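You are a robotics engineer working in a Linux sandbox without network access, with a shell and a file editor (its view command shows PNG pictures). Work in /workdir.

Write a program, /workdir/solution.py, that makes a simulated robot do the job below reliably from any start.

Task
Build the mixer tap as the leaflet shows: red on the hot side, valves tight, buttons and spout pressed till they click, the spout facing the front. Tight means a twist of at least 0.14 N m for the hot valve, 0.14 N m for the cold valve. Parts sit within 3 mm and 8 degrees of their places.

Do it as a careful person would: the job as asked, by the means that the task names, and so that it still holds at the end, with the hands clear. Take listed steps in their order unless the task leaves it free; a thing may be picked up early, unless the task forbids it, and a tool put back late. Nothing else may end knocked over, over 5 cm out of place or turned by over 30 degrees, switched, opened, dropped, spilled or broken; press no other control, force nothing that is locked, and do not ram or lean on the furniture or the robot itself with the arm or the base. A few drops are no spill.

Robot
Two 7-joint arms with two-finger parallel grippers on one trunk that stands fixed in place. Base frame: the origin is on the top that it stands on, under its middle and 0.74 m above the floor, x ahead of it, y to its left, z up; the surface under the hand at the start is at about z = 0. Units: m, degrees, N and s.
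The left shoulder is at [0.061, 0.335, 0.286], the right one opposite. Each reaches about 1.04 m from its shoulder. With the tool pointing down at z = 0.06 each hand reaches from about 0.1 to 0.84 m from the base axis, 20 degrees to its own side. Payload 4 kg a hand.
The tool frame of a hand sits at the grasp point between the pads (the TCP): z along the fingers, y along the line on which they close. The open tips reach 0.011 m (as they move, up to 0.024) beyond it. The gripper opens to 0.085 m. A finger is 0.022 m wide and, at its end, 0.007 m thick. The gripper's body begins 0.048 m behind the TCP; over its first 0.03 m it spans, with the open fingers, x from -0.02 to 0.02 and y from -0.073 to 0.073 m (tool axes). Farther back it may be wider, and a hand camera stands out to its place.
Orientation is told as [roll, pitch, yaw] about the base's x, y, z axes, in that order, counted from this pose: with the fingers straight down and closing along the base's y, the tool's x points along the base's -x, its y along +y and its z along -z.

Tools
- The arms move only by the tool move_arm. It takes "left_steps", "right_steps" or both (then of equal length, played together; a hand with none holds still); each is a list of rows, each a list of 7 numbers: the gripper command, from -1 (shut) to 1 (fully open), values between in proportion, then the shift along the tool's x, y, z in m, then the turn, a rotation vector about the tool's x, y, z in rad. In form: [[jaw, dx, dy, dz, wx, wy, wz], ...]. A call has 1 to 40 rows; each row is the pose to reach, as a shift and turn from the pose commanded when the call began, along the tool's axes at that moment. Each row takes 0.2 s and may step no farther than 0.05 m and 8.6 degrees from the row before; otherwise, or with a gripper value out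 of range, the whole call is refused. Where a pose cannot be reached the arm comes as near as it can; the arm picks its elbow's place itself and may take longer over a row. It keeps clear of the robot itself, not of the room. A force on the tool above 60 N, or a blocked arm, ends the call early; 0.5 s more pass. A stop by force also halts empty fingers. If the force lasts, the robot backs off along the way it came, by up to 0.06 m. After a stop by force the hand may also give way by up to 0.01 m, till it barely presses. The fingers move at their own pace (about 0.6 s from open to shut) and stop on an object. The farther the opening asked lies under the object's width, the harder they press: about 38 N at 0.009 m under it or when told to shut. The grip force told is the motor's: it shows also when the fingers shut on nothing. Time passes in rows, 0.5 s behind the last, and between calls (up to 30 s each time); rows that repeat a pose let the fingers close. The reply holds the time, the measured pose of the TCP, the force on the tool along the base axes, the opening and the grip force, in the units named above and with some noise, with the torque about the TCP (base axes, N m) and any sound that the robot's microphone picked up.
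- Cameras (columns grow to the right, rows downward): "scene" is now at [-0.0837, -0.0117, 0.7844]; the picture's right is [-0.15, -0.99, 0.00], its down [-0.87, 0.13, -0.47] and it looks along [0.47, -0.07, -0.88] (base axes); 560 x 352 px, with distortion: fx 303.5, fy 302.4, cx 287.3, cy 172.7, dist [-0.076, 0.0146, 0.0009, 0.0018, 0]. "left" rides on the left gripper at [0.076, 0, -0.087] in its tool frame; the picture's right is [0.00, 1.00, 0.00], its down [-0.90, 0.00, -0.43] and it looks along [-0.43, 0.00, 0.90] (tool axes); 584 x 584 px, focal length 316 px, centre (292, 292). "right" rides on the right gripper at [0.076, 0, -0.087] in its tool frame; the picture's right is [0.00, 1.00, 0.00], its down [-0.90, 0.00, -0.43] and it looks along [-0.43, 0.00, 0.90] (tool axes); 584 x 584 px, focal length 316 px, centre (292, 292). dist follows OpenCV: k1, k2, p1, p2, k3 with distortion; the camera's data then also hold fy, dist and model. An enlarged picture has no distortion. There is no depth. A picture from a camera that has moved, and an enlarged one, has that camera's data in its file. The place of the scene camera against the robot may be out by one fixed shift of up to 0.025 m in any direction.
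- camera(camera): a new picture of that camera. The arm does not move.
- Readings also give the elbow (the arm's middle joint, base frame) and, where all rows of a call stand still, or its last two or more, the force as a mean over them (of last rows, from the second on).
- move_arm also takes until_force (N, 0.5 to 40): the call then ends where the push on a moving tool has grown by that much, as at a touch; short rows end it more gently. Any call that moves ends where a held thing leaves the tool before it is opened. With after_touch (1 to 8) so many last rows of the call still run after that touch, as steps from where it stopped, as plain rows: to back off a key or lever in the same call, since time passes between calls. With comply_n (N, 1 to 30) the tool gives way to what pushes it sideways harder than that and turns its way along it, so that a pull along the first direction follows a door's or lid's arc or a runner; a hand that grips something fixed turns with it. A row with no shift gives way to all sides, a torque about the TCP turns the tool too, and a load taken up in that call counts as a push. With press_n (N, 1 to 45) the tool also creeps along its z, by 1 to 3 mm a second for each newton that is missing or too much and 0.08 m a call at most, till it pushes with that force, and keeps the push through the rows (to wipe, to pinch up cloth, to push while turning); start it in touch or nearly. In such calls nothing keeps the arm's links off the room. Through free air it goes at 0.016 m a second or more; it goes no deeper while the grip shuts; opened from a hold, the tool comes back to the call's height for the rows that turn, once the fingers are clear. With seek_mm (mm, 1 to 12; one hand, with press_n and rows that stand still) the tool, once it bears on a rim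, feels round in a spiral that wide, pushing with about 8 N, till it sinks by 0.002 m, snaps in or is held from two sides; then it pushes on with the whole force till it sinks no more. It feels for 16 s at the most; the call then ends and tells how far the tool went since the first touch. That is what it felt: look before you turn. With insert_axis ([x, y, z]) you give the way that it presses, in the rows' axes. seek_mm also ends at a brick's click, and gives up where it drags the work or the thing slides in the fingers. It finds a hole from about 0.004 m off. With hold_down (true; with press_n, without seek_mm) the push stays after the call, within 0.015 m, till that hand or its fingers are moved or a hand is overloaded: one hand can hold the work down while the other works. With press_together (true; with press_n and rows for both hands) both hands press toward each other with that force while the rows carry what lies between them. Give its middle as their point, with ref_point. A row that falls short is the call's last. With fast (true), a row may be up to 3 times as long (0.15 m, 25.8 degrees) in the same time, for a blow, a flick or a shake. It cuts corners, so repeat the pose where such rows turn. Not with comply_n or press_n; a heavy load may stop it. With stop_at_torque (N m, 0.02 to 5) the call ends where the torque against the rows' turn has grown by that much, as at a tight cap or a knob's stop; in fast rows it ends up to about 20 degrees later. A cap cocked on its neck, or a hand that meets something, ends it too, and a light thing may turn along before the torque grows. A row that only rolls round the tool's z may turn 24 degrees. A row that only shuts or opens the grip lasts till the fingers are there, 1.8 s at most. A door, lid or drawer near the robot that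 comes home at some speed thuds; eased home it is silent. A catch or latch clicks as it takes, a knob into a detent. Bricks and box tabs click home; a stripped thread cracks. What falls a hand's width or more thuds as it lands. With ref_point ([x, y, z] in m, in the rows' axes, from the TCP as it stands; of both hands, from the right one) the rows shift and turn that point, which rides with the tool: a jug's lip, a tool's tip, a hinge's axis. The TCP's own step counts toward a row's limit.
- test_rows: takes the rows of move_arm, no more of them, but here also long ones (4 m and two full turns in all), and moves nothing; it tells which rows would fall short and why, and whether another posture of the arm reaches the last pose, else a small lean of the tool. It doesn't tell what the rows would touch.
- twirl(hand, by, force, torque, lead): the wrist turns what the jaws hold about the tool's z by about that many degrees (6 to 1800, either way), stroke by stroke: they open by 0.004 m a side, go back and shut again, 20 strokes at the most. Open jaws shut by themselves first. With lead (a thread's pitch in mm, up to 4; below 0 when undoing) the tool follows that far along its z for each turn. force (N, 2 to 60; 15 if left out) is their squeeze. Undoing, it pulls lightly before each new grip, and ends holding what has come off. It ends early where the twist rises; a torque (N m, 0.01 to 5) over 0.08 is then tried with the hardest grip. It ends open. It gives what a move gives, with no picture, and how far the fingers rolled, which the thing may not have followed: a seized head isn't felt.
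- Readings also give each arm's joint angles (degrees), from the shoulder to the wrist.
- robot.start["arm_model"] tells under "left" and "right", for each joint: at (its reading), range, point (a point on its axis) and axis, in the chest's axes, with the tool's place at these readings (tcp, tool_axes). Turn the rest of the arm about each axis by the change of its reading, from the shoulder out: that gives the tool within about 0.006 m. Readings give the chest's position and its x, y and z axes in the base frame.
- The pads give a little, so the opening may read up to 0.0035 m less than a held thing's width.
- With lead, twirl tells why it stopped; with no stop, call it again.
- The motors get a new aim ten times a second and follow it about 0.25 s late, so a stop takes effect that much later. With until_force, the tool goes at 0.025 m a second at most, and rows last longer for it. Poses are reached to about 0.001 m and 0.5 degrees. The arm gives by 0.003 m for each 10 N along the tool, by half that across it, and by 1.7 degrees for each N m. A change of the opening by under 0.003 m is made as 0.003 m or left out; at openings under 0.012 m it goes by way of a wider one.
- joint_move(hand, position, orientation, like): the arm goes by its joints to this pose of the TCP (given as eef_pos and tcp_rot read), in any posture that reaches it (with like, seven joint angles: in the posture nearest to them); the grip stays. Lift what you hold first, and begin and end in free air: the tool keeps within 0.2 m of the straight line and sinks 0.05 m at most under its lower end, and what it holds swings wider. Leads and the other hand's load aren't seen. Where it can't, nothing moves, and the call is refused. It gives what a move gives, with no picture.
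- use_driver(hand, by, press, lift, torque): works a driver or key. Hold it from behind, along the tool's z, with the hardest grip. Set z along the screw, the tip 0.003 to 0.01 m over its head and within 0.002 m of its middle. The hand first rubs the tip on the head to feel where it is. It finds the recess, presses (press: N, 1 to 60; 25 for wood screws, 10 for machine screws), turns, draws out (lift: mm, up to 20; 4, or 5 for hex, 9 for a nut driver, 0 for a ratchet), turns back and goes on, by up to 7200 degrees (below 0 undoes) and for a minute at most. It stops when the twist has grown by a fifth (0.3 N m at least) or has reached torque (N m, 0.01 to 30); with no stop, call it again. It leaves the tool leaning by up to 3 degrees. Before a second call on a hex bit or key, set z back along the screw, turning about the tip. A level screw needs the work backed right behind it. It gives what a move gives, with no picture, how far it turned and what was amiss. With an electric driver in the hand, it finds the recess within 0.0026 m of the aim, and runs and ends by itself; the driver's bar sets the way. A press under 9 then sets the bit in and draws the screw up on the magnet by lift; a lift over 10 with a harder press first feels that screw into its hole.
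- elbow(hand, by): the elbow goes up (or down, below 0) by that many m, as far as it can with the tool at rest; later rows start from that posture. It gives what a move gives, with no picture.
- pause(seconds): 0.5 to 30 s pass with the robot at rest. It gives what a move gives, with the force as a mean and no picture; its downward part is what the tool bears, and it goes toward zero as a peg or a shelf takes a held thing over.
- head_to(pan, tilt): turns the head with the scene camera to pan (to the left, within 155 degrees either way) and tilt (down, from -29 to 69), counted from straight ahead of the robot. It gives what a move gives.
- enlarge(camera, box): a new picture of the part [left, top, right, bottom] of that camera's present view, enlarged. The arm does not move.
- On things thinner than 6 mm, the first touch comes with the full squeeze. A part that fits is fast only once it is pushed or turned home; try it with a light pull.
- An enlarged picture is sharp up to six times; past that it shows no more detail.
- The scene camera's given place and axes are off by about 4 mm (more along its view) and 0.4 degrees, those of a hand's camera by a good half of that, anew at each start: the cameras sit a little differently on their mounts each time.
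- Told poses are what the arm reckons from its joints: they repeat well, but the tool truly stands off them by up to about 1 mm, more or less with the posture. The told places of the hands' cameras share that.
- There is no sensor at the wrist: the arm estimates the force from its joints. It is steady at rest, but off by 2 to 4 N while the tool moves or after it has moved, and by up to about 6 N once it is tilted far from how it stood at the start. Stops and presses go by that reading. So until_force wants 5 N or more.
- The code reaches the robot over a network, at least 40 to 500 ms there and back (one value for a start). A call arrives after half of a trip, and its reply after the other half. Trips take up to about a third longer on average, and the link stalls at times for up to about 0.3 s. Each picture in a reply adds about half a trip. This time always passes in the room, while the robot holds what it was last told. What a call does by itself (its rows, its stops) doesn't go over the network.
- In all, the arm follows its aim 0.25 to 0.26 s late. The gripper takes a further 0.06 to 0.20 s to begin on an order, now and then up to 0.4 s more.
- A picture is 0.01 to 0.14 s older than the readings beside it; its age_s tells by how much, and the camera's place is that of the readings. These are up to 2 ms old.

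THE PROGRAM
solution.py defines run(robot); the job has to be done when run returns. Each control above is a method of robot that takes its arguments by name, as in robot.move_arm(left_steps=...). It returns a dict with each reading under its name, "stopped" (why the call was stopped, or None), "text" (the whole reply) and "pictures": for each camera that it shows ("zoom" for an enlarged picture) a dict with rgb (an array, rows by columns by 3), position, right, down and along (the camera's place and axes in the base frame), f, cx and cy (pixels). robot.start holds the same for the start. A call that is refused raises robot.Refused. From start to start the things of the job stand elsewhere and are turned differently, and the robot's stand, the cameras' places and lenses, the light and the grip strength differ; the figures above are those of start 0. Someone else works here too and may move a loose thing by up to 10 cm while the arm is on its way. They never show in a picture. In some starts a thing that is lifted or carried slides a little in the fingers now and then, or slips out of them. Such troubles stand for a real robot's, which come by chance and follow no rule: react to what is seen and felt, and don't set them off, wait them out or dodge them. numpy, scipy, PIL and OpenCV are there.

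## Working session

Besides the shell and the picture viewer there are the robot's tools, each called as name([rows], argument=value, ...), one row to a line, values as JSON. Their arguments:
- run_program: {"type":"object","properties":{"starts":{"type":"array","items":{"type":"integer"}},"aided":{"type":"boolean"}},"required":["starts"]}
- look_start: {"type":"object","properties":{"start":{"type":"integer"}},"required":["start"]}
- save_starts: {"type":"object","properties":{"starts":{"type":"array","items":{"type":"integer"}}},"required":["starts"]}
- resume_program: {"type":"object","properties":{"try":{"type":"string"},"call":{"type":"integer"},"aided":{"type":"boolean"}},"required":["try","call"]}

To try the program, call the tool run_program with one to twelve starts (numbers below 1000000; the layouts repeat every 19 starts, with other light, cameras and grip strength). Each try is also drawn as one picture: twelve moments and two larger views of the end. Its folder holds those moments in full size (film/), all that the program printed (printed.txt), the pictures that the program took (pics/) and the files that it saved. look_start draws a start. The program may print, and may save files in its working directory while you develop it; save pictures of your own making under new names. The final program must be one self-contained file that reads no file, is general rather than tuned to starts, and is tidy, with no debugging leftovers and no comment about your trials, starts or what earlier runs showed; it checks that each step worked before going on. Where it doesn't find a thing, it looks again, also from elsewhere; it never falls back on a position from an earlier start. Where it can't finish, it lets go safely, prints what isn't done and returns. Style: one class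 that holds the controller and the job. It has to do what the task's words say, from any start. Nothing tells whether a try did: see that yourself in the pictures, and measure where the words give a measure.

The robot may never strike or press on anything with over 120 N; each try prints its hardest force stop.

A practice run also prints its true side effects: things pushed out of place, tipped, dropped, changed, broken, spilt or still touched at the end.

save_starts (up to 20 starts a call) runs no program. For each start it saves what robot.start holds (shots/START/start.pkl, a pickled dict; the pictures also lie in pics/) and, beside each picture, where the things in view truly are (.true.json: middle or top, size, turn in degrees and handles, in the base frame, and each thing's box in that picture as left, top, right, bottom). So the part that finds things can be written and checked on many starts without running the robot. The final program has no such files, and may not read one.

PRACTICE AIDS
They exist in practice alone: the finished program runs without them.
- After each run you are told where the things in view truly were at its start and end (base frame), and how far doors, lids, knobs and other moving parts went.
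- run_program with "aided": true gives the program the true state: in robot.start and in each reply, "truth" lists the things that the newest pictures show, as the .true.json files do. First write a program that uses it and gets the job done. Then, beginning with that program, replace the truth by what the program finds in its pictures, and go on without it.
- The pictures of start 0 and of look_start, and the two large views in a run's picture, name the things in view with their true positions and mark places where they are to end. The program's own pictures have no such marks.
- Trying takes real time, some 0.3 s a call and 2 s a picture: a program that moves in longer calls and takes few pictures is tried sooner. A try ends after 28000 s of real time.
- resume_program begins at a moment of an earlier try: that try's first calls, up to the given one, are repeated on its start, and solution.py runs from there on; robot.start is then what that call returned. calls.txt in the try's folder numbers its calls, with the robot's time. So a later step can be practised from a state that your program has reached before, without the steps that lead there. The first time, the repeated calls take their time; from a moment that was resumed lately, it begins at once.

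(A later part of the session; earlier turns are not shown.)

```bash
cd /workdir; cat src/p4.py
```

```text
# ----------------------------------------------------------------------------------- the job

TOUCH = 7            # N of push that count as a touch
TIGHT = 0.3          # N m: well over the twist asked for, as the wrist feels it only roughly
THREAD_PITCH = 1.5   # mm
GAPS = (0.009, 0.004)  # by how much the fingers open wider than a part, with room and without
HOVER = 0.14         # the height at which a part waits over its place
NUDGE = 0.04         # how far a part is pushed where there is no room to grasp it
CONVINCING = 0.42    # support from which a part counts as seen
CLEAR = 0.05         # evidence from which a part counts as found, rather than as a faint lead
TRIES = 14           # how often a step is taken up before the job is left undone


class TapBuilder:
    """Drives the two arms and the cameras, and builds the tap with them."""

    def __init__(self, robot):
        self.robot = robot
        self.readings = robot.start
        self.lenses = robot.start['pictures']
        self.mounts = {camera: HERE for camera in ('scene', *HANDS)}
        self.drift = {hand: np.zeros(3) for hand in HANDS}
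        self.jaws = {hand: FULLY_OPEN for hand in HANDS}
        self.parked = set()
        self.rest_joints = {}
        self.trail = []
        self.hand = 'left'
        self.stand_off = 0
        self.held = None
        self.slipped = None
        self.clicked = False
        self.bench = None
        self.bench_for = {}
        self.leaflet = None
        self.hot_side = None
        self.parts = []
        self.false_leads = []
        self.lost_track = True

    # ---- controls and readings

    def call(self, control, **arguments):
        reply = getattr(self.robot, control)(**arguments)
        self.readings = {**self.readings, **reply}
        sounds = [line for line in reply['text'].splitlines() if line.startswith('heard')]
        self.clicked |= any('snap' in sound or 'click' in sound for sound in sounds)
        if self.held and ('left the tool' in (reply['stopped'] or '') or self.opening() < 0.003):
            self.held.part.pose = self.tool() @ self.held.in_hand
            self.slipped, self.held, self.lost_track = self.held.part, None, True
            raise RuntimeError('it slipped out of the fingers')
        return reply

    def tool(self, hand=None):
        """A hand's pose, reckoned so that it agrees with the told place of its camera."""
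        hand = hand or self.hand
        pose = shift(*self.readings[hand + '_eef_pos'] + self.drift[hand])
        pose[:3, :3] = Rotation.from_euler('xyz', self.readings[hand + '_tcp_rot'], degrees=True).as_matrix()
        return pose @ DOWN

    def joints(self, hand=None):
        return np.array(self.readings[(hand or self.hand) + '_joint angles'], float)

    def opening(self, hand=None):
        return self.readings[(hand or self.hand) + '_opening']

    def play(self, steps, wider=0, **options):
        """Moves the working hand through these shifts and turns. Tells why it stopped, if it did."""
        jaws = np.clip(2 * (np.full(len(steps), self.jaws[self.hand]) + wider) / FULLY_OPEN - 1, -1, 1)
        self.parked.discard(self.hand)
        return self.call('move_arm', **{self.hand + '_steps': np.c_[jaws, steps].tolist()}, **options)['stopped']

    def set_jaws(self, opening):
        if abs(opening - self.jaws[self.hand]) > 0.001:
            self.jaws[self.hand] = opening
            self.play(np.zeros((1, 6)))

    def close_on(self, width):
        """Shuts the fingers by small steps, as a blow would tilt a part. Tells whether they hold this width."""
        openings = [*np.arange(self.jaws[self.hand] - 0.0031, max(width - 0.011, 0.012), -0.0031), 0]
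        self.jaws[self.hand] = 0.0
        self.play(np.zeros((len(openings), 6)), np.array(openings))
        return abs(self.opening() - width) < 0.005

    def slide(self, goal, stride=0.03, rest=0, **options):
        """Moves the tool straight to a pose. Tells why it stopped, if it did."""
        way = as_step(inv(self.tool()) @ goal)
        count = int(min(max(norm(way[:3]) / stride, np.degrees(norm(way[3:])) / 7) + 1, 38))
        stopped = self.play([way * min(k / count, 1) for k in range(1, count + rest + 1)], **options)
        if not options and (stopped or apart(self.tool(), goal)[0] > 0.012):
            raise RuntimeError(f'the arm did not get there ({stopped})')
        return stopped

    def feel(self, goal, force=TOUCH):
        """Creeps to a pose, or as far as a touch. Tells whether it touched."""
        return bool(self.slide(goal, 0.003, until_force=force))

    def creep_up(self, goal, backward, distances):
        """Creeps toward a pose by stages, each of which takes out the error of the last. Tells whether it touched."""
        return any(self.feel(shift(*distance * np.array(backward)) @ goal) for distance in distances)

    # ---- keeping clear of things

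    def floor(self, points):
        """The height of what lies under these points: table, board or tap body."""
        local = moved(inv(self.bench), points)[..., None, :2]
        return ((abs(local - BLOCKS[:, :2]) < BLOCKS[:, 2:4]).all(-1) * BLOCKS[:, 4]).max(-1)

    def things(self, without=None):
        """Cylinders round the posts of the bench and round the parts."""
        return np.concatenate([moved_cylinders(self.bench, POSTS)]
                              + [solids_of(part) for part in self.parts if part is not without])

    def clearance(self, hand, centres, radii, without=None):
        """The least gap between a group of spheres (the last axis of groups) and anything around."""
        other = 'left' if hand == 'right' else 'right'
        posture = self.joints(other) if hand == self.hand else self.rest_joints[other]
        cylinders = np.r_[TRUNK, arm_cylinders(other, posture)]
        gaps = np.minimum(centres[..., 2], SURE_WIDTH - abs(centres[..., 1]))
        if self.bench is not None:
            cylinders = np.r_[cylinders, self.things(without)]
            x, y, z = np.moveaxis(moved(inv(self.bench @ self.leaflet), centres), -1, 0)
            leaflet = np.max([z * np.cos(LEAFLET_SLOPE) - (x + 0.008) * np.sin(LEAFLET_SLOPE), z - LEAFLET_TOP,
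                              abs(y) - LEAFLET_WIDTH / 2 - 0.02], 0)
            x, y, z = np.moveaxis(moved(inv(self.bench), centres), -1, 0)
            blocks = [np.maximum(np.maximum(abs(x - bx) - dx, abs(y - by) - dy), z - top)
                      for bx, by, dx, dy, top in BLOCKS]
            gaps = np.min([z, SIDE_WALL - 0.01 - abs(y), BACK_WALL - 0.01 - x, leaflet, *blocks], 0)
        points = centres.reshape(-1, 3)
        ends = cylinders[:, :6].reshape(-1, 2, 3)
        near = ((ends.min(1) < points.max(0) + 0.18) & (ends.max(1) > points.min(0) - 0.18)).all(1)
        return (np.minimum(gaps, cylinder_gaps(centres, cylinders[near])) - radii).min(-1)

    def headroom(self, part, pose):
        """How far a part has to rise from this pose to be clear above its neighbours."""
        hull, things = moved(pose, part.kind.shape.hull), self.things(part)
        near = norm(things[:, None, 3:5] - hull[:, :2], axis=2).min(1) < 0.05 + things[:, 6]
        return max(np.max(things[near][:, [2, 5]], initial=0) - hull[:, 2].min() + 0.02, 0.04)

    def workable(self, hand, stations, without=None, least=0.0001):
        """Which of several courses the hand can follow, each through (tool poses, opening) stations.

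        Gives the indices of these courses, and for each its joint angles at the first station and
        their strain, posture by posture.
        """
        index = np.flatnonzero(stations[0][0][:, 2, 2] < 0.1)
        for tools, opening in stations[::-1]:
            if len(index):
                centres, radii = hand_spheres(opening)
                index = index[self.clearance(hand, moved(tools[index], centres), radii, without) > least]
        if not len(index):
            return index, np.zeros((0, 7)), np.zeros(0)
        joints, strain = map(np.array, zip(*(postures(hand, tools[index]) for tools, _ in stations)))
        strain = np.where(abs(joints - joints[0])[..., 4:].max((0, -1)) < 75, strain.max(0), np.inf)
        course, posture = np.nonzero(np.isfinite(strain))
        if len(course):
            free = self.clearance(hand, *arm_spheres(hand, joints[:, course, posture][[0, -1]])).min(0) > 0
            course, posture = course[free], posture[free]
        return index[course], joints[0, course, posture], strain[course, posture]

    def gaps_on(self, path):
        """The clearance of the working hand with its load, and that of its arm, along a path of joint angles."""
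        tools = links(self.hand, path)[3]
        error = (self.tool() - links(self.hand, self.joints())[3])[:3, 3]
        tools[:, :3, 3] += np.outer(np.maximum(1 - abs(path - self.joints()).max(1) / 40, 0), error)
        centres, radii = hand_spheres(self.opening())
        if self.held:
            load = moved(self.held.in_hand, self.held.part.kind.shape.hull)
            centres, radii = np.r_[centres, load], np.r_[radii, np.full(len(load), 0.003)]
        return np.array([self.clearance(self.hand, moved(tools, centres), radii, self.held and self.held.part),
                         self.clearance(self.hand, *arm_spheres(self.hand, path)) + 0.015])

    def is_free(self, route):
        """Whether a route through these joint angles keeps well clear, or else about as clear as its ends are."""
        gaps = self.gaps_on(path_through(route))
        return (gaps.T >= np.minimum(gaps[:, [0, -1]].min(1) - 0.003, 0.015)).all()

    def detour_to(self, goal):
        """A free route that is found by growing trees of moves from both ends till they meet, or None."""
        ends, chance = np.array([self.joints(), goal]), np.random.default_rng(int(self.readings['clock']))
        end_gaps = self.gaps_on(ends)[..., None] - 0.003

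        def free_stretch(a, b):
            path = path_through([a, b])
            need = np.minimum((end_gaps + 0.0004 * abs(path - ends[:, None]).max(2)).min(1), 0.015)
            blocked = (self.gaps_on(path) < need).any(0) | (links(self.hand, path)[3][:, 2, 3] > 0.55)
            return path[max(blocked.argmax() - 2, 0)] if blocked.any() else b

        trees = [[[end]] for end in ends]
        for attempt in range(300):
            aim = np.clip(chance.normal(ends[attempt % 2], [25, 20, 25, 20, 70, 50, 70]), JOINT_LOW + 8, JOINT_HIGH - 8)
            for tree in trees[::(-1) ** attempt]:
                branch = min(tree, key=lambda branch: norm((branch[-1] - aim) * [3, 3, 2, 2, 1, 1, 0.5]))
                aim = free_stretch(branch[-1], aim)
                tree.append([*branch, aim])
            if np.array_equal(trees[0][-1][-1], trees[1][-1][-1]):
                route, ahead = [ends[0]], [*trees[0][-1][1:], *trees[1][-1][-2::-1]]
                while ahead:
                    skip = max(i for i, joints in enumerate(ahead) if not i or free_stretch(route[-1], joints) is joints)
                    route, ahead = [*route, ahead[skip]], ahead[skip + 1:]
                return route
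        return None

    def routes_to(self, goal):
        """Routes from the present joint angles to others: straight, raised at the ends, drawn in, or swung up."""
        def nearest(tool, joints):
            options, strain = (a[0] for a in postures(self.hand, tool[None]))
            cost = abs(options - joints).max(1) + 0.2 * strain
            return [options[cost.argmin()]] if np.isfinite(cost.min()) else []

        def raised(joints, rise):
            return nearest(shift(z=rise) @ links(self.hand, joints)[3], joints) if rise else []

        start = self.joints()
        for first, last in sorted(product((0, 0.05, 0.1, 0.18), repeat=2), key=lambda r: sum(r) + 0.1 * all(r)):
            yield [start, *raised(start, first), *raised(goal, last), goal]
        for inward in (0.08, 0.16):
            yield [start, *nearest(shift(y=-inward * HANDS[self.hand]) @ self.tool(), start), goal]
        for swing, rise in product((15, 30, 45), (0, 0.08)):
            first, last = [start, *raised(start, rise)], [*raised(goal, rise), goal]
            yield [*first, first[-1] - swing * np.eye(7)[1], last[0] - swing * np.eye(7)[1], *last]
        yield [start, *raised(start, 0.1), *nearest(self.rest_pose(), goal), *raised(goal, 0.1), goal]

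    def travel(self, tools, joints, costs):
        """Takes the working hand through free air to the handiest of some poses, each with its posture and cost.

        Gives the index of that pose.
        """
        order = np.argsort(abs(joints - self.joints()).max(1) + costs)
        for devious, i in [*product([False], order[:16]), *product([True], order[:3])]:
            distance, angle = apart(self.tool(), tools[i])
            if distance < 0.02 and angle < 15 and abs(joints[i] - self.joints()).max() < 30:
                self.slide(tools[i], rest=1)
                return i
            route = self.detour_to(joints[i]) if devious else next(filter(self.is_free, self.routes_to(joints[i])), None)
            if route and all(map(self.swing, route[:-2], route[1:])) and self.swing(*route[-2:], tools[i]):
                self.trail += route[:-1]
                return i
        raise RuntimeError('there is no free way for the arm')

    def swing(self, start, end, tool=None):
        """Moves the arm from some joint angles to others, or exactly to their tool pose. Tells whether it got there.

        A sweep that strays far from the straight line, or that is refused, is made in halves.
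        """
        path, sweep = links(self.hand, np.linspace(start, end, 13))[3], abs(end - start).max()
        strays = path[:, :3, 3] - np.linspace(*path[[0, -1], :3, 3], len(path))
        if sweep < 110 and norm(strays, axis=1).max() < 0.17 and path[:, 2, 3].min() > min(path[[0, -1], 2, 3]) - 0.04:
            pose = path[-1] if tool is None else tool
            orientation = Rotation.from_matrix((pose @ DOWN)[:3, :3]).as_euler('xyz', degrees=True)
            self.parked.discard(self.hand)
            with suppress(self.robot.Refused):
                reply = self.call('joint_move', hand=self.hand, position=(pose[:3, 3] - self.drift[self.hand]).tolist(),
                                  orientation=orientation.tolist(), like=end.tolist())
                if reply['stopped']:
                    raise RuntimeError(reply['stopped'])
                return True
        halfway = (start + end) / 2
        return sweep > 20 and self.swing(start, halfway) and self.swing(halfway, end, tool)

    def reach(self, tools, costs=0):
        """Travels to the handiest of these tool poses."""
        index, joints, strain = self.workable(self.hand, [(tools, self.opening())], self.held and self.held.part)
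        if not len(index):
            raise RuntimeError('that is out of reach')
        self.travel(tools[index], joints, strain + (np.zeros(len(tools)) + costs)[index])

    def rest_pose(self):
        side = HANDS[self.hand]
        return shift(0.38, 0.36 * side, 0.36) @ turn('z', 90 * side) @ DOWN

    def park(self, *hands):
        """Takes these hands out of the way. An arm that finds no way there first goes back the way it came."""
        for self.hand in sorted(set(hands) - self.parked, key=lambda hand: hand != self.hand):
            while self.hand not in self.parked:
                try:
                    self.reach(self.rest_pose()[None])
                    self.parked.add(self.hand)
                except RuntimeError:
                    if not self.trail or not self.swing(self.joints(), self.trail.pop()):
                        raise
            self.rest_joints[self.hand], self.trail = self.joints(), []

    def work_with(self, hand):
        self.park(*set(HANDS) - {hand})
        self.hand = hand
        self.bench = self.bench_for.get(hand, self.bench)

    def hand_near(self, point):
        return 'left' if point[1] > self.bench[1, 3] / 2 else 'right'

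    # ---- looking

    def enlarged(self, camera, box):
        picture = self.call('enlarge', camera=camera, box=[int(edge) for edge in box])['pictures']['zoom']
        told = np.eye(4)
        told[:3] = np.c_[picture['right'], picture['down'], picture['along'], picture['position']]
        if camera in HANDS:
            self.drift[camera] += (told - self.tool(camera) @ HAND_CAMERA)[:3, 3]
        return make_view(picture['rgb'], picture['f'], (picture['cx'], picture['cy']), told @ self.mounts[camera],
                         self.opening(camera) if camera in HANDS else None)

    def overview(self):
        return self.enlarged('scene', (0, 0, *self.lenses['scene']['rgb'].shape[1::-1]))

    def scene_view(self, points):
        """A sharp view from the head of all that lies between these points."""
        corners, size = project(self.overview(), points), np.array(self.lenses['scene']['rgb'].shape[1::-1])
        tile = size // 4
        first = np.clip(corners.min(0), 0, size - tile)
        last = np.clip(corners.max(0) - tile, first, size - tile)
        counts = np.ceil((last - first) / (tile - 12)).astype(int) + 1
        return stitched([self.enlarged('scene', (x, y, x + tile[0], y + tile[1]))
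                         for x, y in product(*(np.linspace(*span).astype(int) for span in zip(first, last, counts)))])

    def box_round(self, point, radius):
        """The box in the working hand's picture round a point, or None if it is not well in view."""
        lens = self.lenses[self.hand]
        view = make_view(None, lens['f'], (lens['cx'], lens['cy']), self.tool() @ HAND_CAMERA)
        middle, size = project(view, point), min(lens['rgb'].shape[:2])
        half = int(np.clip(1.15 * radius * magnification(view, point), size / 12 + 1, size / 2))
        if (abs(middle - size / 2) > 0.45 * size).any():
            return None
        middle = np.clip(middle, half, size - half).astype(int)
        return np.r_[middle - half, middle + half]

    def close_up(self, point, radius):
        box = self.box_round(point, radius)
        if box is None:
            raise RuntimeError('it is out of the picture')
        return self.enlarged(self.hand, box)

    def aim_at(self, point, radius, earlier=()):
        """Brings the hand camera to bear on a point, from another side than the earlier views."""
        ray = np.array([-0.22, 0, 0.975])
        tools, costs = [], []
        for yaw, pitch, roll, far in product(range(0, 360, 30), (-35, 0, 25), (-30, 0, 30), (0, 0.07)):
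            tool = turn('z', yaw) @ turn('y', pitch) @ turn('x', roll) @ DOWN
            sight = tool[:3, :3] @ ray
            tool[:3, 3] = point - (0.14 + 1.4 * radius + far) * sight - tool[:3, :3] @ HAND_CAMERA[:3, 3]
            alike = max([sight @ unit(point - view.camera[:3, 3]) for view in earlier], default=0)
            tools.append(tool)
            costs.append(0.8 * (abs(pitch) + abs(roll)) + 400 * far + 2000 * max(alike - 0.87, 0))
        self.reach(np.array(tools), costs)
        self.call('pause', seconds=0.5)

    # ---- finding the bench

    def find_bench(self):
        """Finds the board, the body and the leaflet roughly, with the scene camera."""
        self.mounts['scene'] = HERE
        self.park(*HANDS)
        self.call('head_to', pan=0, tilt=62)
        self.call('pause', seconds=0.5)
        view = self.overview()
        cell = 0.005
        grid = np.moveaxis(np.mgrid[-0.05:0.8:cell, -0.7:0.7:cell, 0.012:0.013][..., 0], 0, -1)
        wood = is_wood(sample(view.rgb, project(view, grid))).astype(float)
        inner, outer = (ndimage.uniform_filter(wood, (np.add(BOARD_SIZE, rim) / cell).astype(int)) for rim in (0, 0.06))
        x, y, _ = grid[np.unravel_index((outer - inner).argmax(), wood.shape)]
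        guesses = shift(x, y) @ turn('z', np.arange(-20, 21, 2)) @ shift(-BOARD_MIDDLE)
        poses, scores = slide_over(BENCH, view, guesses, 0.04)
        pose, (seen,) = fit(BENCH, [view], poses[scores.argmax()], [0.02] * 3 + [0.003, 0.003, 0.03], (8, 5, 3, 2))
        if seen < 0.3:
            raise RuntimeError('the board is not to be seen')
        near = self.scene_view(moved(pose, 1.4 * BODY.hull))
        pose, _ = fit(BENCH, [view, near], pose, [0.002] * 3 + [0.003] * 3, FINE[:3])
        self.bench, self.leaflet = shift(*pose[:2, 3]) @ turn('z', heading_of(pose)), leaflet_in(view, pose)
        return view, pose

    def calibrate(self, hand):
        """Finds how this hand's camera sits on its mount, and the body as this arm reckons it."""
        self.work_with(hand)
        side, views = HANDS[hand], []
        self.mounts[hand] = HERE
        for y, z, yaw in ((0.06, 0.25, 90), (0.05, 0.16, 15), (0.07, 0.16, 165), (0, 0.25, 165)):
            self.reach((self.bench @ shift(0, side * y, z) @ turn('z', side * yaw) @ DOWN)[None])
            self.call('pause', seconds=0.5)
            middle = moved(self.bench, np.array([0, side * 0.035, 0.065]))[0]
            views.append(self.close_up(middle, 0.075 if views else 0.12))
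            if len(views) == 1:
                (pose,), _ = slide_over(BODY, cropped(views[0], middle, 0.16, 0.001), self.bench[None], 0.04)
                self.bench, _ = fit(BODY, views, pose, [0.005, 0.005, 1e-4, 1e-5, 1e-5, 0.01], (3, 2, 1))

        def seen_pose(x, view):
            return inv(view.camera @ as_pose(x)) @ self.bench @ as_pose(np.r_[x[6:9], 0, 0, x[9]])

        spread = [0.003] * 3 + [0.005] * 3 + [0.004, 0.004, 0.0005, 0.01]
        x = align(BODY, views, seen_pose, spread, (3, 2, 1.5, 1, 0.6, 0.4))
        if min(support(BODY, view, seen_pose(x, view)) for view in views) < CONVINCING:
            raise RuntimeError('the tap body is not to be seen clearly')
        self.mounts[hand] = as_pose(x)
        self.bench = self.bench_for[hand] = self.bench @ as_pose(np.r_[x[6:9], 0, 0, x[9]])
        hues = [hue_at(view, moved(self.bench, DOTS[side])) for view in views]
        if any(hues):
            self.hot_side = side if hues.count('red') > hues.count('blue') else -side

    def get_bearings(self):
        view, bench_in_view = self.find_bench()
        for hand in ('right', 'left'):
            self.calibrate(hand)
        if self.hot_side is None:
            raise RuntimeError('the red and blue dots are not to be seen')
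        self.mounts['scene'] = inv(view.camera) @ self.bench @ inv(bench_in_view) @ view.camera
```

```bash
cd /workdir; sed -n 1,330p src/p5.py
```

```text
    # ---- finding the parts

    def sightings(self, kind, view, point, reach, lifts, part=None):
        """The likeliest poses (standing, lying, on its head) of a part near a point of a view, with their scores.

        It is tried at these lifts over the floor or, if it is known to lie higher, over the point.
        """
        seated, aloft = part and part.step, bool(part and part.pose[2, 3] > 0.04)
        rests = kind.rests[tilt_of(kind.rests) < 50] if seated else kind.rests
        poses = shift(*point - self.bench[:3, 3]) @ self.bench @ rests @ shift(*-kind.shape.middle)
        hulls, ray = moved(poses, kind.shape.hull), view.camera[:3, 3] - point
        rises = np.add.outer(lifts, (self.floor(hulls) - hulls[..., 2]).max(1) * (not aloft))
        poses = np.tile(poses, (len(lifts), 1, 1))
        poses[:, :3, 3] += np.outer(rises, ray / max(ray[2], 0.3 * norm(ray)))
        near = cropped(view, point, kind.size + reach, kind.cell)
        if part and not seated and not kind.racked:
            blank_out(near, moved_cylinders(self.bench, POSTS))
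        poses, scores = slide_over(kind.shape, near, poses, reach, not aloft)
        stance, scores = np.digitize(tilt_of(poses), (50, 130)), scores * (1 + favour(poses))
        picks = [varied_best(poses[stance == i], scores[stance == i], count) for i, count in enumerate((3, 2, 1))]
        return tuple(map(np.concatenate, zip(*picks)))

    def mere_fitting(self, kind, pose, view):
        """Whether a find is only an empty rest or seat. Their rims look much like parts, but lack their colour."""
        on_rest = norm((moved(self.bench, RESTS) - middle_of(kind, pose))[:, :2], axis=1).min() < 0.008
        buried = np.mean(cylinder_gaps(moved(inv(self.bench) @ pose, kind.shape.hull), POSTS) < -0.002) > 0.5
        colour_shows = kind.name != 'valve' or view.opening is not None
        return (kind.name == 'washer' or on_rest or buried) and colour_shows and not tint_of(kind, pose, view)

    def missing(self, kind):
        return len(sides_of(kind)) - sum(part.kind is kind for part in self.parts)

    def leads_for(self, kind, view):
        """Parts of one kind that a view may show, each with the evidence for it."""
        spots, crowd = busy_spots(view, min(kind.size, 0.06))
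        x, y, _ = moved(inv(self.bench @ self.leaflet), spots).T
        on_leaflet = (x > -0.005) & (abs(y) < LEAFLET_WIDTH / 2 + 0.03)
        x, y, _ = moved(inv(self.bench), spots).T
        limbs = np.concatenate([TRUNK[1:], *(arm_cylinders(hand, self.joints(hand))[:2] for hand in HANDS)])
        hidden = cylinder_gaps(np.linspace(view.camera[:3, 3], spots, 60), limbs).min(0) < -0.005
        on_robot = hidden | (cylinder_gaps(spots, TRUNK) < 0)
        crowd *= (abs(y) < SIDE_WALL) & (x > FRONT_EDGE) & (x < BACK_WALL) & ~on_leaflet & ~on_robot
        leads = [(*self.sightings(kind, view, spots[i], kind.size, (0.002,)), crowd[i])
                 for i in np.argsort(-crowd)[:int(0.4 / kind.size) + 2] if crowd[i]]
        for guesses, _, clutter in sorted(leads, key=lambda lead: -lead[1].max() - 0.2 * lead[2])[:7]:
            near = cropped(view, middle_of(kind, guesses[0]), kind.size + 0.01, kind.cell / 2)
            pose, seen = best_fit(kind, [near], guesses, 0.0005, 0.05, (1.6, 1.1, 0.8), self.floor)
            tried = any(lead.kind is kind and norm(middle_of(kind, lead.pose) - middle_of(kind, pose)) < 0.012
                        for lead in self.false_leads)
            if not tried and not self.mere_fitting(kind, pose, near):
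                evidence = (seen + 0.15 * clutter - 0.26) * np.sqrt(kind.size)
                yield make_part(kind, pose, tint_of(kind, pose, near), evidence)

    def search(self, view, *bars):
        """Adds the parts that a view shows to the known ones, in one round for each bar on the evidence."""
        blank_out(view, self.things()[len(POSTS):])
        for bar in bars:
            if not any(kind.racked and self.missing(kind) for kind in KINDS):
                blank_out(view, self.things()[:len(POSTS)])
            leads = [lead for kind in KINDS if self.missing(kind) for lead in self.leads_for(kind, view)]
            for part in sorted(leads, key=lambda lead: -lead.evidence):
                unclaimed = sample(view.rgb, project(view, moved(part.pose, part.kind.shape.hull)))[:, 3].mean()
                if part.evidence > bar and unclaimed > 0.5 and self.missing(part.kind):
                    self.parts.append(part)
                    blank_out(view, solids_of(part))

    def survey(self):
        """Finds all loose parts anew, with the scene camera."""
        self.park(*HANDS)
        corners = [(x, y, 0.02) for x in (-0.3, BACK_WALL) for y in (-SIDE_WALL, SIDE_WALL)]
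        view = self.scene_view(moved(self.bench, np.array(corners)))
        self.parts = [part for part in self.parts if part.step]
        blank_out(view, moved_cylinders(self.bench, BOSS_POSTS))
        self.search(view, CLEAR, 0)
        self.lost_track = False

    def part_for(self, step):
        """The loose part that a step needs. Where the scene camera misses it or misleads, the hands look for it."""
        def candidates():
            return [part for part in self.parts
                    if part.kind is step.kind and not part.step and part.tint in (step.tint, None)]

        if self.lost_track or not candidates():
            self.survey()
            if step.tries % 3 == 0:
                self.parts = [part for part in self.parts
                              if part.kind is not step.kind or part.step or part.evidence > CLEAR]
        for x, y in product((0.05, -0.15, 0.22), (0.12, -0.12, 0.4, -0.4)):
            if not candidates():
                point = moved(self.bench, np.array([x, y, 0.02]))[0]
                self.work_with(self.hand_near(point))
                with suppress(RuntimeError):
                    self.aim_at(point, 0.12)
                    self.search(self.close_up(point, 0.17), CLEAR)
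        if not candidates():
            self.false_leads.clear()
            self.parts.append(make_part(step.kind, HERE))
            self.presume_seated(self.parts[-1], step)
            raise RuntimeError('it is nowhere to be seen')
        place = (self.bench @ step.place)[:3, 3]
        return min(candidates(), key=lambda part: norm(part.pose[:3, 3] - place) + (part.tint != step.tint))

    def pose_in(self, part, view, reach):
        """The pose of a part in a close view, within reach of where it was thought to be, and its support."""
        kind, step, middle = part.kind, part.step, middle_of(part.kind, part.pose)
        if step and step.captive:
            place = self.bench @ shift(z=-kind.travel * step.fast) @ step.place
            return captive_fit(step.captive, kind, view, place, heading_of(inv(place) @ part.pose))
        guesses, _ = self.sightings(kind, view, middle, reach, (0, 0.005, 0.01), part)
        if step:
            seated = self.bench @ step.place @ turn('z', np.arange(0, kind.period, 5))
            near = cropped(view, middle, kind.size + reach, kind.cell)
            guesses = [*guesses, seated[slide_over(kind.shape, near, seated, 0.003, False)[1].argmax()]]
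        else:
            guesses = [*guesses, part.pose @ shift(*kind.shape.middle) @ turn('x', 180) @ shift(*-kind.shape.middle)]
        return best_fit(kind, [view], [part.pose, *guesses], 0.004, 0.2, floor=None if step else self.floor)

    def locate(self, part):
        """Corrects the pose of a part with the hand camera, from where it is or else from elsewhere."""
        kind, step, tried = part.kind, part.step, []
        captive = step and step.captive
        reach = 0.012 if part.views or step else 0.03
        middle, radius = middle_of(kind, part.pose), kind.size + reach
        for look in range(3):
            if look:
                self.aim_at(middle, radius, tried)
            if self.box_round(middle, radius) is None:
                continue
            view = cropped(self.close_up(middle, radius), middle, radius, kind.cell / 3)
            tried.append(view)
            pose, seen = self.pose_in(part, view, reach)
            expected = captive or (tint_of(kind, pose, view) if look else part.views)
            if seen < CONVINCING * (0.7 if expected else 1) or self.mere_fitting(kind, pose, view):
                continue
            views = [*part.views.get(self.hand, [])[-2:], view]
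            if len(views) > 1 and not captive:
                common, common_seen = best_fit(kind, views, [part.pose, pose], 0.004, 0.2,
                                               floor=None if step else self.floor)
                pose, views = (common, views) if common_seen > 0.75 * seen else (pose, [view])
            part.pose, part.tint, part.views[self.hand] = pose, tint_of(kind, pose, view) or part.tint, views
            return
        self.forget(part)
        raise RuntimeError('it is not where it was expected')

    def unseat(self, part):
        """Takes a part to be loose again, unless it has clicked in or is held by one that has."""
        step = part.step
        if step and not (step.fast and (step.captive or part.kind.fastening == 'snap')):
            step.part = part.step = None

    def forget(self, part):
        self.unseat(part)
        if not part.step:
            self.parts = [other for other in self.parts if other is not part]
            self.false_leads.append(part)
            self.lost_track = True

    def check_hold(self):
        """Looks at how the part lies in the fingers. Tells how far that is from what was thought.

        The spout is too large for the hand's picture, so the scene camera looks at it as well.
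        """
        held, tool = self.held, self.tool()
        kind, before = held.part.kind, tool @ held.in_hand
        middle, radius = middle_of(kind, before), kind.size + 0.015
        views = [self.close_up(middle, radius)]
        if kind.name == 'spout':
            views.append(self.scene_view(middle + radius * CIRCLE))
        slid = slid_poses(kind, before, tool @ shift(z=tip_reach(self.opening()) - 0.005))
        coarse = cropped(views[-1], middle, radius, kind.cell)
        slid, _ = varied_best(*slide_over(kind.shape, coarse, slid, 0.006, False), 4)
        views = [cropped(view, middle, radius, kind.cell / 3) for view in views]
        fits = [fit(kind.shape, views, tool @ held.as_taken, [0.0007, 0.0007, 0.002, 0.05, 0.05, 0.05])]
        fits += [fit(kind.shape, views, guess, [0.002, 0.002, 0.003, 0.07, 0.07, 0.1]) for guess in slid]
        pose, supports = max(fits, key=lambda result: np.mean(result[1]) + 0.07 * (result is fits[0]))
        held.in_sight = max(supports) > 0.8 * CONVINCING
        if held.in_sight:
            held.in_hand = inv(tool) @ pose
            held.part.tint = tint_of(kind, pose, views[0]) or held.part.tint
            if pose is not fits[0][0]:
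                held.as_taken = held.in_hand
        return norm(moved(before, kind.shape.hull) - moved(tool @ held.in_hand, kind.shape.hull), axis=1).max()

    def check_place(self, step):
        """Looks at the place for a step. Tells by what shift the tap is off, and takes that into account."""
        place = self.bench @ step.axis
        middle = moved(place, step.kind.place.middle)[0]
        if self.box_round(middle, 0.04) is None:
            return HERE
        view = cropped(self.close_up(middle, 0.04), middle, 0.04, 0.00025)
        if step.below and self.mere_fitting(step.below.kind, step.below.part.pose, view):
            self.put_back()
            step.below.done = False
            raise RuntimeError('the washer does not show on its seat')
        pose, (seen,) = fit(step.kind.place, [view], place, [0.002, 0.002, 0.0002, 1e-6, 1e-6, 1e-6])
        offset = shift(*(pose - place)[:2, 3]) if seen >= CONVINCING else HERE
        self.bench = self.bench_for[self.hand] = offset @ self.bench
        return offset

    # ---- taking and setting down

    def ways_to_put(self, hand, part, goals, in_hand, width, gap, least=0.0001):
        """The goals (in the bench frame) at which a hand can set a part down and leave it.

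        Gives these goals and the tool's pose as it hovers over each, with joint angles and strain.
        """
        goals = self.bench @ goals
        ends = goals @ inv(in_hand)
        hovers = ends.copy()
        hovers[:, :2, 3] -= 0.035 * ends[:, :2, 0]
        hovers[:, 2, 3] += HOVER - moved(goals, part.kind.shape.hull)[..., 2].min(1)
        stations = [(hovers, width), (ends @ shift(z=-part.kind.stand_off), width + gap), (ends, width + gap),
                    (ends, width)]
        index, joints, strain = self.workable(hand, stations, part, least)
        return goals[index], hovers[index], joints, strain

    def plan_grasp(self, part, pose, goals, holds, hurried=False):
        """The handiest grasp of a part at this pose with which it can be set down at one of the goals, or None."""
        if not len(goals):
            return None
        spun = pose @ turn('z', np.arange(0, 360, part.kind.period))
        near, best = self.hand_near(pose[:3, 3]), None
        options = [(grip.cost + 60 * (hand != near) + 40 * GAPS.index(gap), grip, hand, gap)
                   for grip, hand, gap in product(holds, HANDS, GAPS)]
        for cost, grip, hand, gap in sorted(options, key=lambda option: option[0]):
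            if best and (hurried or cost + 20 > best.cost):
                break
            grasps, opening = spun @ grip.tool, grip.width + gap
            stations = [(grasps @ shift(z=-part.kind.stand_off), opening), (shift(z=0.05) @ grasps, grip.width),
                        (grasps @ shift(z=-0.015), opening), (grasps, opening), (grasps, grip.width)]
            index, joints, strain = self.workable(hand, stations, part)
            if not len(index):
                continue
            _, _, ends, end_strain = self.ways_to_put(hand, part, goals, inv(grip.tool), grip.width, GAPS[-1])
            if not len(ends):
                continue
            strain = strain + (0.3 * abs(joints[:, None] - ends).max(2) + end_strain).min(1)
            cost += (strain + 0.4 * abs(joints - self.joints(hand)).max(1)).min()
            if not best or cost < best.cost:
                best = Record(cost=cost, hand=hand, grip=grip, opening=opening, goals=goals,
                              grasps=grasps[index], joints=joints, strain=strain)
        return best

    def plan_for(self, part, goals, holds):
        """A grasp that leads to one of the goals, to a resting place from which one does, or at least to more room."""
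        plan = self.plan_grasp(part, part.pose, goals, holds)
        if plan or part.step or not part.views:
            return plan
        any_holds = holds + part.kind.rough_grips
        for tilt in part.kind.lays:
            places = self.resting_places(part, tilt)
            if self.plan_grasp(part, part.pose, places, any_holds, True):
                sequels = [self.plan_grasp(part, self.bench @ place, goals, holds, True) for place in places]
                costs = np.array([sequel.cost if sequel else np.inf for sequel in sequels])
                for bar in costs.min() + np.array([30, 70, np.inf]):
                    plan = self.plan_grasp(part, part.pose, places[costs < bar], any_holds)
                    if plan:
                        return plan
        return self.plan_grasp(part, part.pose, self.resting_places(part, tilt_of(part.pose)), any_holds)

    def take(self, part, goals, holds, tint=None):
        """Grasps a part so as to suit some goals, or else some resting places.

        One that does not stand upright is first seen from two sides by the hand that takes it.
        """
        kind = part.kind
        for _ in range(7):
            before = part.pose
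            plan = self.plan_for(part, goals, holds) if part.views or tilt_of(before) < 10 else None
            if part.views and not plan:
                if not part.step:
                    self.nudge(part)
                break
            self.work_with(plan.hand if plan else self.hand_near(before[:3, 3]))
            ready = plan and (tilt_of(before) < 10 or self.hand in part.views)
            if ready:
                self.set_jaws(plan.opening)
                grasp = plan.grasps[self.travel(plan.grasps @ shift(z=-kind.stand_off), plan.joints, 2 * plan.strain)]
            else:
                self.aim_at(middle_of(kind, before), kind.size + 0.015)
            self.locate(part)
            if tint and part.tint not in (tint, None):
                raise RuntimeError('that is the one of the other colour')
            if ready:
                grasp = followed(kind, before, part.pose) @ grasp
                distance, angle = apart(self.tool() @ shift(z=kind.stand_off), grasp)
                if distance < 0.0025 and angle < 4:
                    return self.grasp(part, grasp, plan)
        part.views = {}
        raise RuntimeError('there is no way to grasp it')

    def nudge(self, part):
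        """Pushes or drags a part that cannot be grasped toward more room, with the tips of the shut fingers."""
        hull, foot = moved(part.pose, part.kind.shape.hull), middle_of(part.kind, part.pose)
        foot[2] = max(hull[:, 2].min(), *self.floor(foot)) + 0.004
        strokes = []
        for heading, way in zip(range(0, 360, 20), CIRCLE):
            track = hull + np.outer([0, 0.01, 0.02, NUDGE], way)[:, None] + [0, 0, 0.002]
            gaps = self.clearance(self.hand, track, 0, part)
            room = self.clearance(self.hand, foot + NUDGE * way + [[0, 0, 0.05]], 0, part)
            if gaps.min() > min(gaps[0], 0) - 0.001:
                strokes += [(shift(*foot + lead * way) @ turn('z', heading + yaw) @ turn(axis, lean) @ DOWN
                             @ shift(z=-tip_reach(0)), shift(*(NUDGE - min(lead, 0) / 2) * way),
                             abs(lean) + 60 * (lead >= 0) + 3000 * max(lead, 0) - 8000 * room)
                            for lead, yaw, (axis, lean) in product(
                                (((hull - foot) @ way).min() - 0.016, 0, 0.008), range(0, 360, 90),
                                (('x', 0), ('x', -25), ('x', 25), ('y', -25), ('y', 25)))]
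        if not strokes:
            return
        starts, ways, costs = map(np.array, zip(*strokes))
        rise = shift(z=hull[:, 2].max() - foot[2] + 0.03)
        index, joints, strain = self.workable(self.hand, [(rise @ starts, 0), (starts, 0), (ways @ starts, 0)], part)
        self.lost_track = True
        self.set_jaws(0)
        best = index[self.travel(rise @ starts[index], joints, strain + costs[index])]
        self.feel(starts[best])
        self.feel(ways[best] @ self.tool(), 2 * TOUCH)
        self.slide(rise @ self.tool())

    def grasp(self, part, pose, plan):
        part.views, self.stand_off = {}, part.kind.stand_off
        if self.creep_up(pose, -pose[:3, 2], (0.016, 0.006, 0)):
            if apart(self.tool(), pose)[0] > 0.003:
                self.lost_track = True
                raise RuntimeError('the fingers met something')
            self.slide(shift(z=0.0008) @ self.tool())
        if not self.close_on(plan.grip.width):
            self.set_jaws(plan.grip.width + GAPS[0])
            raise RuntimeError('the fingers did not close on it')
```

```bash
cd /workdir; sed -n 331,641p src/p5.py
```

```text
        self.clicked &= bool(part.step)
        in_hand = inv(self.tool()) @ pose @ inv(plan.grip.tool)
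        self.held = Record(part=part, goals=plan.goals, in_hand=in_hand, as_taken=in_hand, in_sight=False,
                           gap=GAPS[-1], taken_at=self.tool(), setbacks=0)

    def lift(self):
        start, part = self.tool(), self.held.part
        rise = self.headroom(part, start @ self.held.in_hand)
        if self.feel(shift(z=0.015) @ start, 12):
            self.let_go()
            self.forget(part)
            raise RuntimeError('it does not come up freely')
        self.slide(shift(z=rise) @ start, 0.02, rest=2)
        self.check_hold()

    def carry(self):
        """Brings the held part over one of its goals, and gives that goal in the base frame."""
        held = self.held
        for _ in range(3):
            for held.gap in GAPS:
                ends, hovers, joints, strain = self.ways_to_put(self.hand, held.part, held.goals, held.in_hand,
                                                                self.opening(), held.gap, -0.004)
                if len(ends):
                    break
            else:
                raise RuntimeError('it cannot be set down as it is held')
            best = self.travel(hovers, joints, strain)
            if self.check_hold() < 0.003:
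                break
        return ends[best]

    def move_over(self, goal):
        """Brings the held part straight over a goal, at its present height."""
        self.slide(shift(z=self.gap_over(goal)) @ goal @ inv(self.held.in_hand), 0.02, rest=1)

    def lower(self, goal, *heights):
        """Lowers the held part by stages to these heights over a goal. Tells whether it touched."""
        return self.creep_up(goal @ inv(self.held.in_hand), (0, 0, 1), heights)

    def gap_over(self, goal):
        return (self.tool() @ self.held.in_hand - goal)[2, 3]

    def let_go(self):
        held, self.held = self.held, None
        held.part.pose = self.tool() @ held.in_hand
        self.set_jaws(min(self.opening() + held.gap, FULLY_OPEN))
        self.back_off()

    def back_off(self):
        distance, self.stand_off = self.stand_off, 0
        self.slide(self.tool() @ shift(z=-distance), 0.015, rest=1)

    def set_down(self):
        goal = self.carry()
        self.move_over(goal)
        self.lower(goal, 0.015, -0.004)
        self.let_go()

    def put_back(self):
        """Lets the held part go where it was taken."""
        self.reach(shift(z=0.1) @ self.held.taken_at[None])
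        self.creep_up(self.held.taken_at, (0, 0, 1), (0.015, 0.001))
        self.let_go()

    def resting_places(self, part, tilt):
        """Goals for laying a part down at this tilt, on a free spot at either side."""
        kind = part.kind
        grid = np.mgrid[0.01:0.18:0.02, -0.48:0.49:0.02, 0.03:0.04].reshape(3, -1).T
        spots = moved(self.bench, grid)
        level = np.ptp(self.floor(spots[:, None] + (kind.size + 0.01) * CIRCLE), axis=1) == 0
        room = np.min([self.clearance(self.hand, spots[:, None] + [0, 0, 0.12], 0, part),
                       cylinder_gaps(spots, self.things(part)), self.leaflet[0, 3] - grid[:, 0]], 0)
        merit = level * np.minimum(room, kind.size + 0.08) - 0.05 * abs(grid[:, 1])
        spots = [grid[np.argmax(merit - (side * grid[:, 1] < 0.1))] for side in (1, -1)]
        lying = turn('y', tilt) @ turn('z', kind.spins[0] + np.array([0, 180])) @ shift(*-kind.shape.middle)
        goals = np.concatenate([shift(*spot) @ turn('z', heading) @ lying
                                for spot, heading in product(spots, range(0, 360, 45))])
        hulls = moved(self.bench @ goals, kind.shape.hull)
        goals[:, 2, 3] += (self.floor(hulls) - hulls[..., 2]).max(1)
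        return goals

    # ---- putting a part home

    def downward(self):
        return (-self.tool()[2, :3]).tolist()

    def insert(self, step):
        """Lowers the held part onto its place. Where it stands on a rim, it is lifted and tried a little aside."""
        kind, part = step.kind, self.held.part
        goal = self.carry()
        goal = self.check_place(step) @ goal
        if self.tint_by_elimination(part) != step.tint:
            self.put_back()
            raise RuntimeError('its colour does not show it to be the right one')
        entry, aside = kind.entry - kind.home, unit(self.tool()[:3, 1] * [1, 1, 0])
        ahead = np.cross(aside, [0, 0, 1])
        self.move_over(goal)
        for hop, way in enumerate((0 * ahead, ahead, -ahead, aside, -aside, 2 * ahead, -2 * ahead)):
            aim, leeway = shift(*1.3 * kind.play * way) @ goal, kind.slack + 0.0005 + 0.0002 * hop
            if hop and self.feel(shift(z=0.005 + max(entry - self.gap_over(goal), 0)) @ self.tool(), 15):
                break
            if not self.lower(aim, entry + 0.012):
                self.check_hold()
                if not self.held.in_sight:
                    raise RuntimeError('it is not to be seen well in the fingers')
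                self.lower(aim, entry + 0.006, entry + 0.0015, -kind.overshoot)
            if self.gap_over(goal) > leeway:
                self.feel(shift(z=-min(kind.overshoot, 0.004) - self.gap_over(goal)) @ self.tool(), TOUCH + 2)
            if self.clicked or self.gap_over(goal) < leeway:
                step.part, step.fast, part.step = part, not kind.fastening, step
                return
        raise RuntimeError('it does not go onto its place')

    def tint_by_elimination(self, part):
        others = [other.tint for other in self.parts if other.kind is part.kind and other is not part]
        return part.tint or {'red': 'blue', 'blue': 'red'}.get(others[0] if others else None)

    def press(self):
        """Presses the held part till it clicks, or else shows by a light pull that it is fast."""
        for force in (20, 28, 36):
            if not self.clicked:
                self.play(np.zeros((10, 6)), press_n=force, insert_axis=self.downward())
        if not self.clicked:
            self.slide(shift(z=0.0005) @ self.tool(), rest=2)
            if not self.feel(shift(z=0.006) @ self.tool()):
                self.unseat(self.held.part)
                raise RuntimeError('it does not click in')

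    def tighten(self):
        """Screws the held valve down, till it has withstood two nips in a row."""
        held, self.held = self.held, None
        part, nips = held.part, 0
        part.pose, width = self.tool() @ held.in_hand, part.kind.grips[0].width
        for _ in range(7):
            self.jaws[self.hand] = width + 0.012
            if nips or self.call('twirl', hand=self.hand, by=1500, force=15, torque=0.2, lead=THREAD_PITCH)['stopped']:
                nips = nips + 1 if self.nip(width, 0 if nips else 60) else 0
            if nips == 2:
                part.pose = shift(z=-part.kind.travel) @ part.pose
                self.back_off()
                return
        raise RuntimeError('it does not come tight')

    def nip(self, width, back):
        """Turns the open hand back, then the valve onward with the hardest grip. Tells whether it withstood that."""
        roll = np.radians(np.eye(6)[5])
        self.play(np.outer([0, -1 / 3, -2 / 3, -1, -1], back * roll))
        gripped = self.close_on(width)
        stopped = self.play(np.outer(np.arange(1.5, 61, 1.5), roll), stop_at_torque=TIGHT)
        self.set_jaws(width + 0.012)
        return gripped and 'torque' in (stopped or '')

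    def askew(self, step):
        """By what angle a step's part was last seen to be turned from square."""
        return wrapped(heading_of(inv(self.bench) @ step.part.pose), step.kind.period) * step.kind.aligned

    def straighten(self, step):
        """Swivels a part on its place till it stands square with the body."""
        for _ in range(5):
            self.inspect(step)
            if abs(self.askew(step)) < 4:
                return
            self.take(step.part, step.goals, step.kind.seated_grips)
            axis, angle = inv(self.tool()) @ self.bench @ step.axis, -self.askew(step)
            angles = np.linspace(0, angle, int(abs(angle) / 5) + 2)[1:]
            self.play([as_step(axis @ turn('z', a) @ inv(axis)) for a in [*angles, angle]], stop_at_torque=1)
            self.let_go()
        raise RuntimeError('it does not stay turned the right way')

    def sits(self, step):
        """Whether a step's part was last seen on its place."""
        kind, offset = step.kind, inv(self.bench @ step.place) @ step.part.pose
        aside = norm(middle_of(kind, turn('z', -heading_of(offset)) @ offset)[:2] - kind.shape.middle[:2])
        leeway = 1 if step.fast else 1.5
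        return (aside < leeway * max(0.0025, 0.05 * kind.size) and tilt_of(offset) < leeway * 4.5
                and -kind.slack < offset[2, 3] + kind.travel < kind.slack + kind.travel * (not step.fast)
                and step.part.tint in (step.tint, None))

    def inspect(self, step, afresh=False):
        """Sees that a part sits on its place, in doubt from more sides."""
        part = step.part
        if afresh:
            self.work_with(self.hand_near(part.pose[:3, 3]))
            part.views = {}
        for look in range(3):
            if look or afresh:
                self.aim_at(middle_of(step.kind, part.pose), step.kind.size + 0.012, part.views.get(self.hand, ()))
            self.locate(part)
            if self.sits(step):
                return
        self.unseat(part)
        raise RuntimeError('it does not sit on its place')

    def presume_seated(self, part, step):
        """Takes a part to have fallen onto its place, till a look shows otherwise."""
        step.part, step.fast, part.step, part.pose = part, not step.kind.fastening, step, self.bench @ step.place

    def fetch(self, step):
        """Takes up the part for a step. One that lies awkwardly is first laid down in a better way."""
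        while not self.held or self.held.goals is not step.goals:
            if self.held:
                self.set_down()
                step.turnovers += 1
                if step.turnovers % 3 == 0:
                    raise RuntimeError('it does not come to lie so that it can be fitted')
            part = self.part_for(step)
            try:
                self.take(part, step.goals, step.kind.grips, step.tint)
            except RuntimeError:
                part.failures += 1
                if part.failures > 1:
                    self.forget(part)
                raise
            self.lift()

    def holds_squarely(self):
        """Whether the hand is on the valve's axis, with the pads on its flats."""
        tool = inv(self.held.in_hand)
        return tilt_of(tool) > 177 and norm(tool[:2, 3]) < 0.0015 and tool[2, 3] < 0.05

    def fasten(self, step):
        threaded = step.kind.fastening == 'thread'
        if self.held and (step.kind.aligned or threaded and not self.holds_squarely()):
            self.let_go()
        if not self.held:
            self.straighten(step)
            self.take(step.part, step.goals, step.kind.seated_grips)
            if abs(self.askew(step)) > 5:
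                raise RuntimeError('it does not stand square yet')
        self.tighten() if threaded else self.press()
        step.fast = True
        if step.kind.name == 'button':
            step.below.captive = CAPPED_HANDLE

    def install(self, step):
        """Does what is left to do of one step."""
        slipped, self.slipped = self.slipped, None
        if slipped and slipped.kind is step.kind and norm((slipped.pose - self.bench @ step.place)[:2, 3]) < 0.02:
            self.presume_seated(slipped, step)
        if not step.part:
            self.fetch(step)
            self.insert(step)
        elif not self.held:
            self.inspect(step, afresh=True)
        if not step.fast:
            self.fasten(step)
        if self.held:
            self.let_go()
        self.straighten(step)

    # ---- the whole job

    def recover(self):
        """After a setback, brings the working hand clear. A part that keeps failing is put back."""
        if self.held and self.held.part.step:
            self.let_go()
        elif self.held:
            self.held.setbacks += 1
            if self.feel(shift(z=max(HOVER - (self.tool() @ self.held.in_hand)[2, 3], 0.001)) @ self.tool(), 15):
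                self.let_go()
            elif self.held.setbacks > 1:
                self.put_back()
        elif self.stand_off:
            self.set_jaws(max(self.jaws[self.hand], min(self.opening() + GAPS[-1], FULLY_OPEN)))
            self.back_off()

    def attempt(self, title, action, *arguments):
        """Tries an action once. Tells whether it succeeded."""
        try:
            action(*arguments)
            return True
        except (RuntimeError, self.robot.Refused) as setback:
            print(f'{title}: {setback}')
            with suppress(RuntimeError, self.robot.Refused):
                self.recover()
            return False

    def persist(self, title, action, *arguments):
        return any(self.attempt(title, action, *arguments) for _ in range(4))

    def work_through(self, steps):
        """Takes up the first step that is not done, till all are or one keeps failing. Tells whether all are."""
        while not all(step.done for step in steps):
            step = next(step for step in steps if not step.done)
            step.tries += 1
            if step.tries > TRIES:
                return False
            step.done = self.attempt(step.title, self.install, step)
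        return True

    def clear_hands(self):
        if self.held:
            self.put_back()
        self.park(*HANDS)

    def build(self):
        if not self.persist('finding the bench', self.get_bearings):
            print('Not done: nothing is fitted, as the bench was not found.')
            return
        steps = make_steps(self.hot_side)
        if self.work_through(steps):
            for step in steps:
                step.done = step.kind.name != 'handle'
            self.work_through(steps)
        self.persist('clearing the hands', self.clear_hands)
        undone = [step.title for step in steps if not step.done]
        print(f'Not done: {", ".join(undone)}.' if undone else 'The tap is built.')


def run(robot):
    TapBuilder(robot).build()
```

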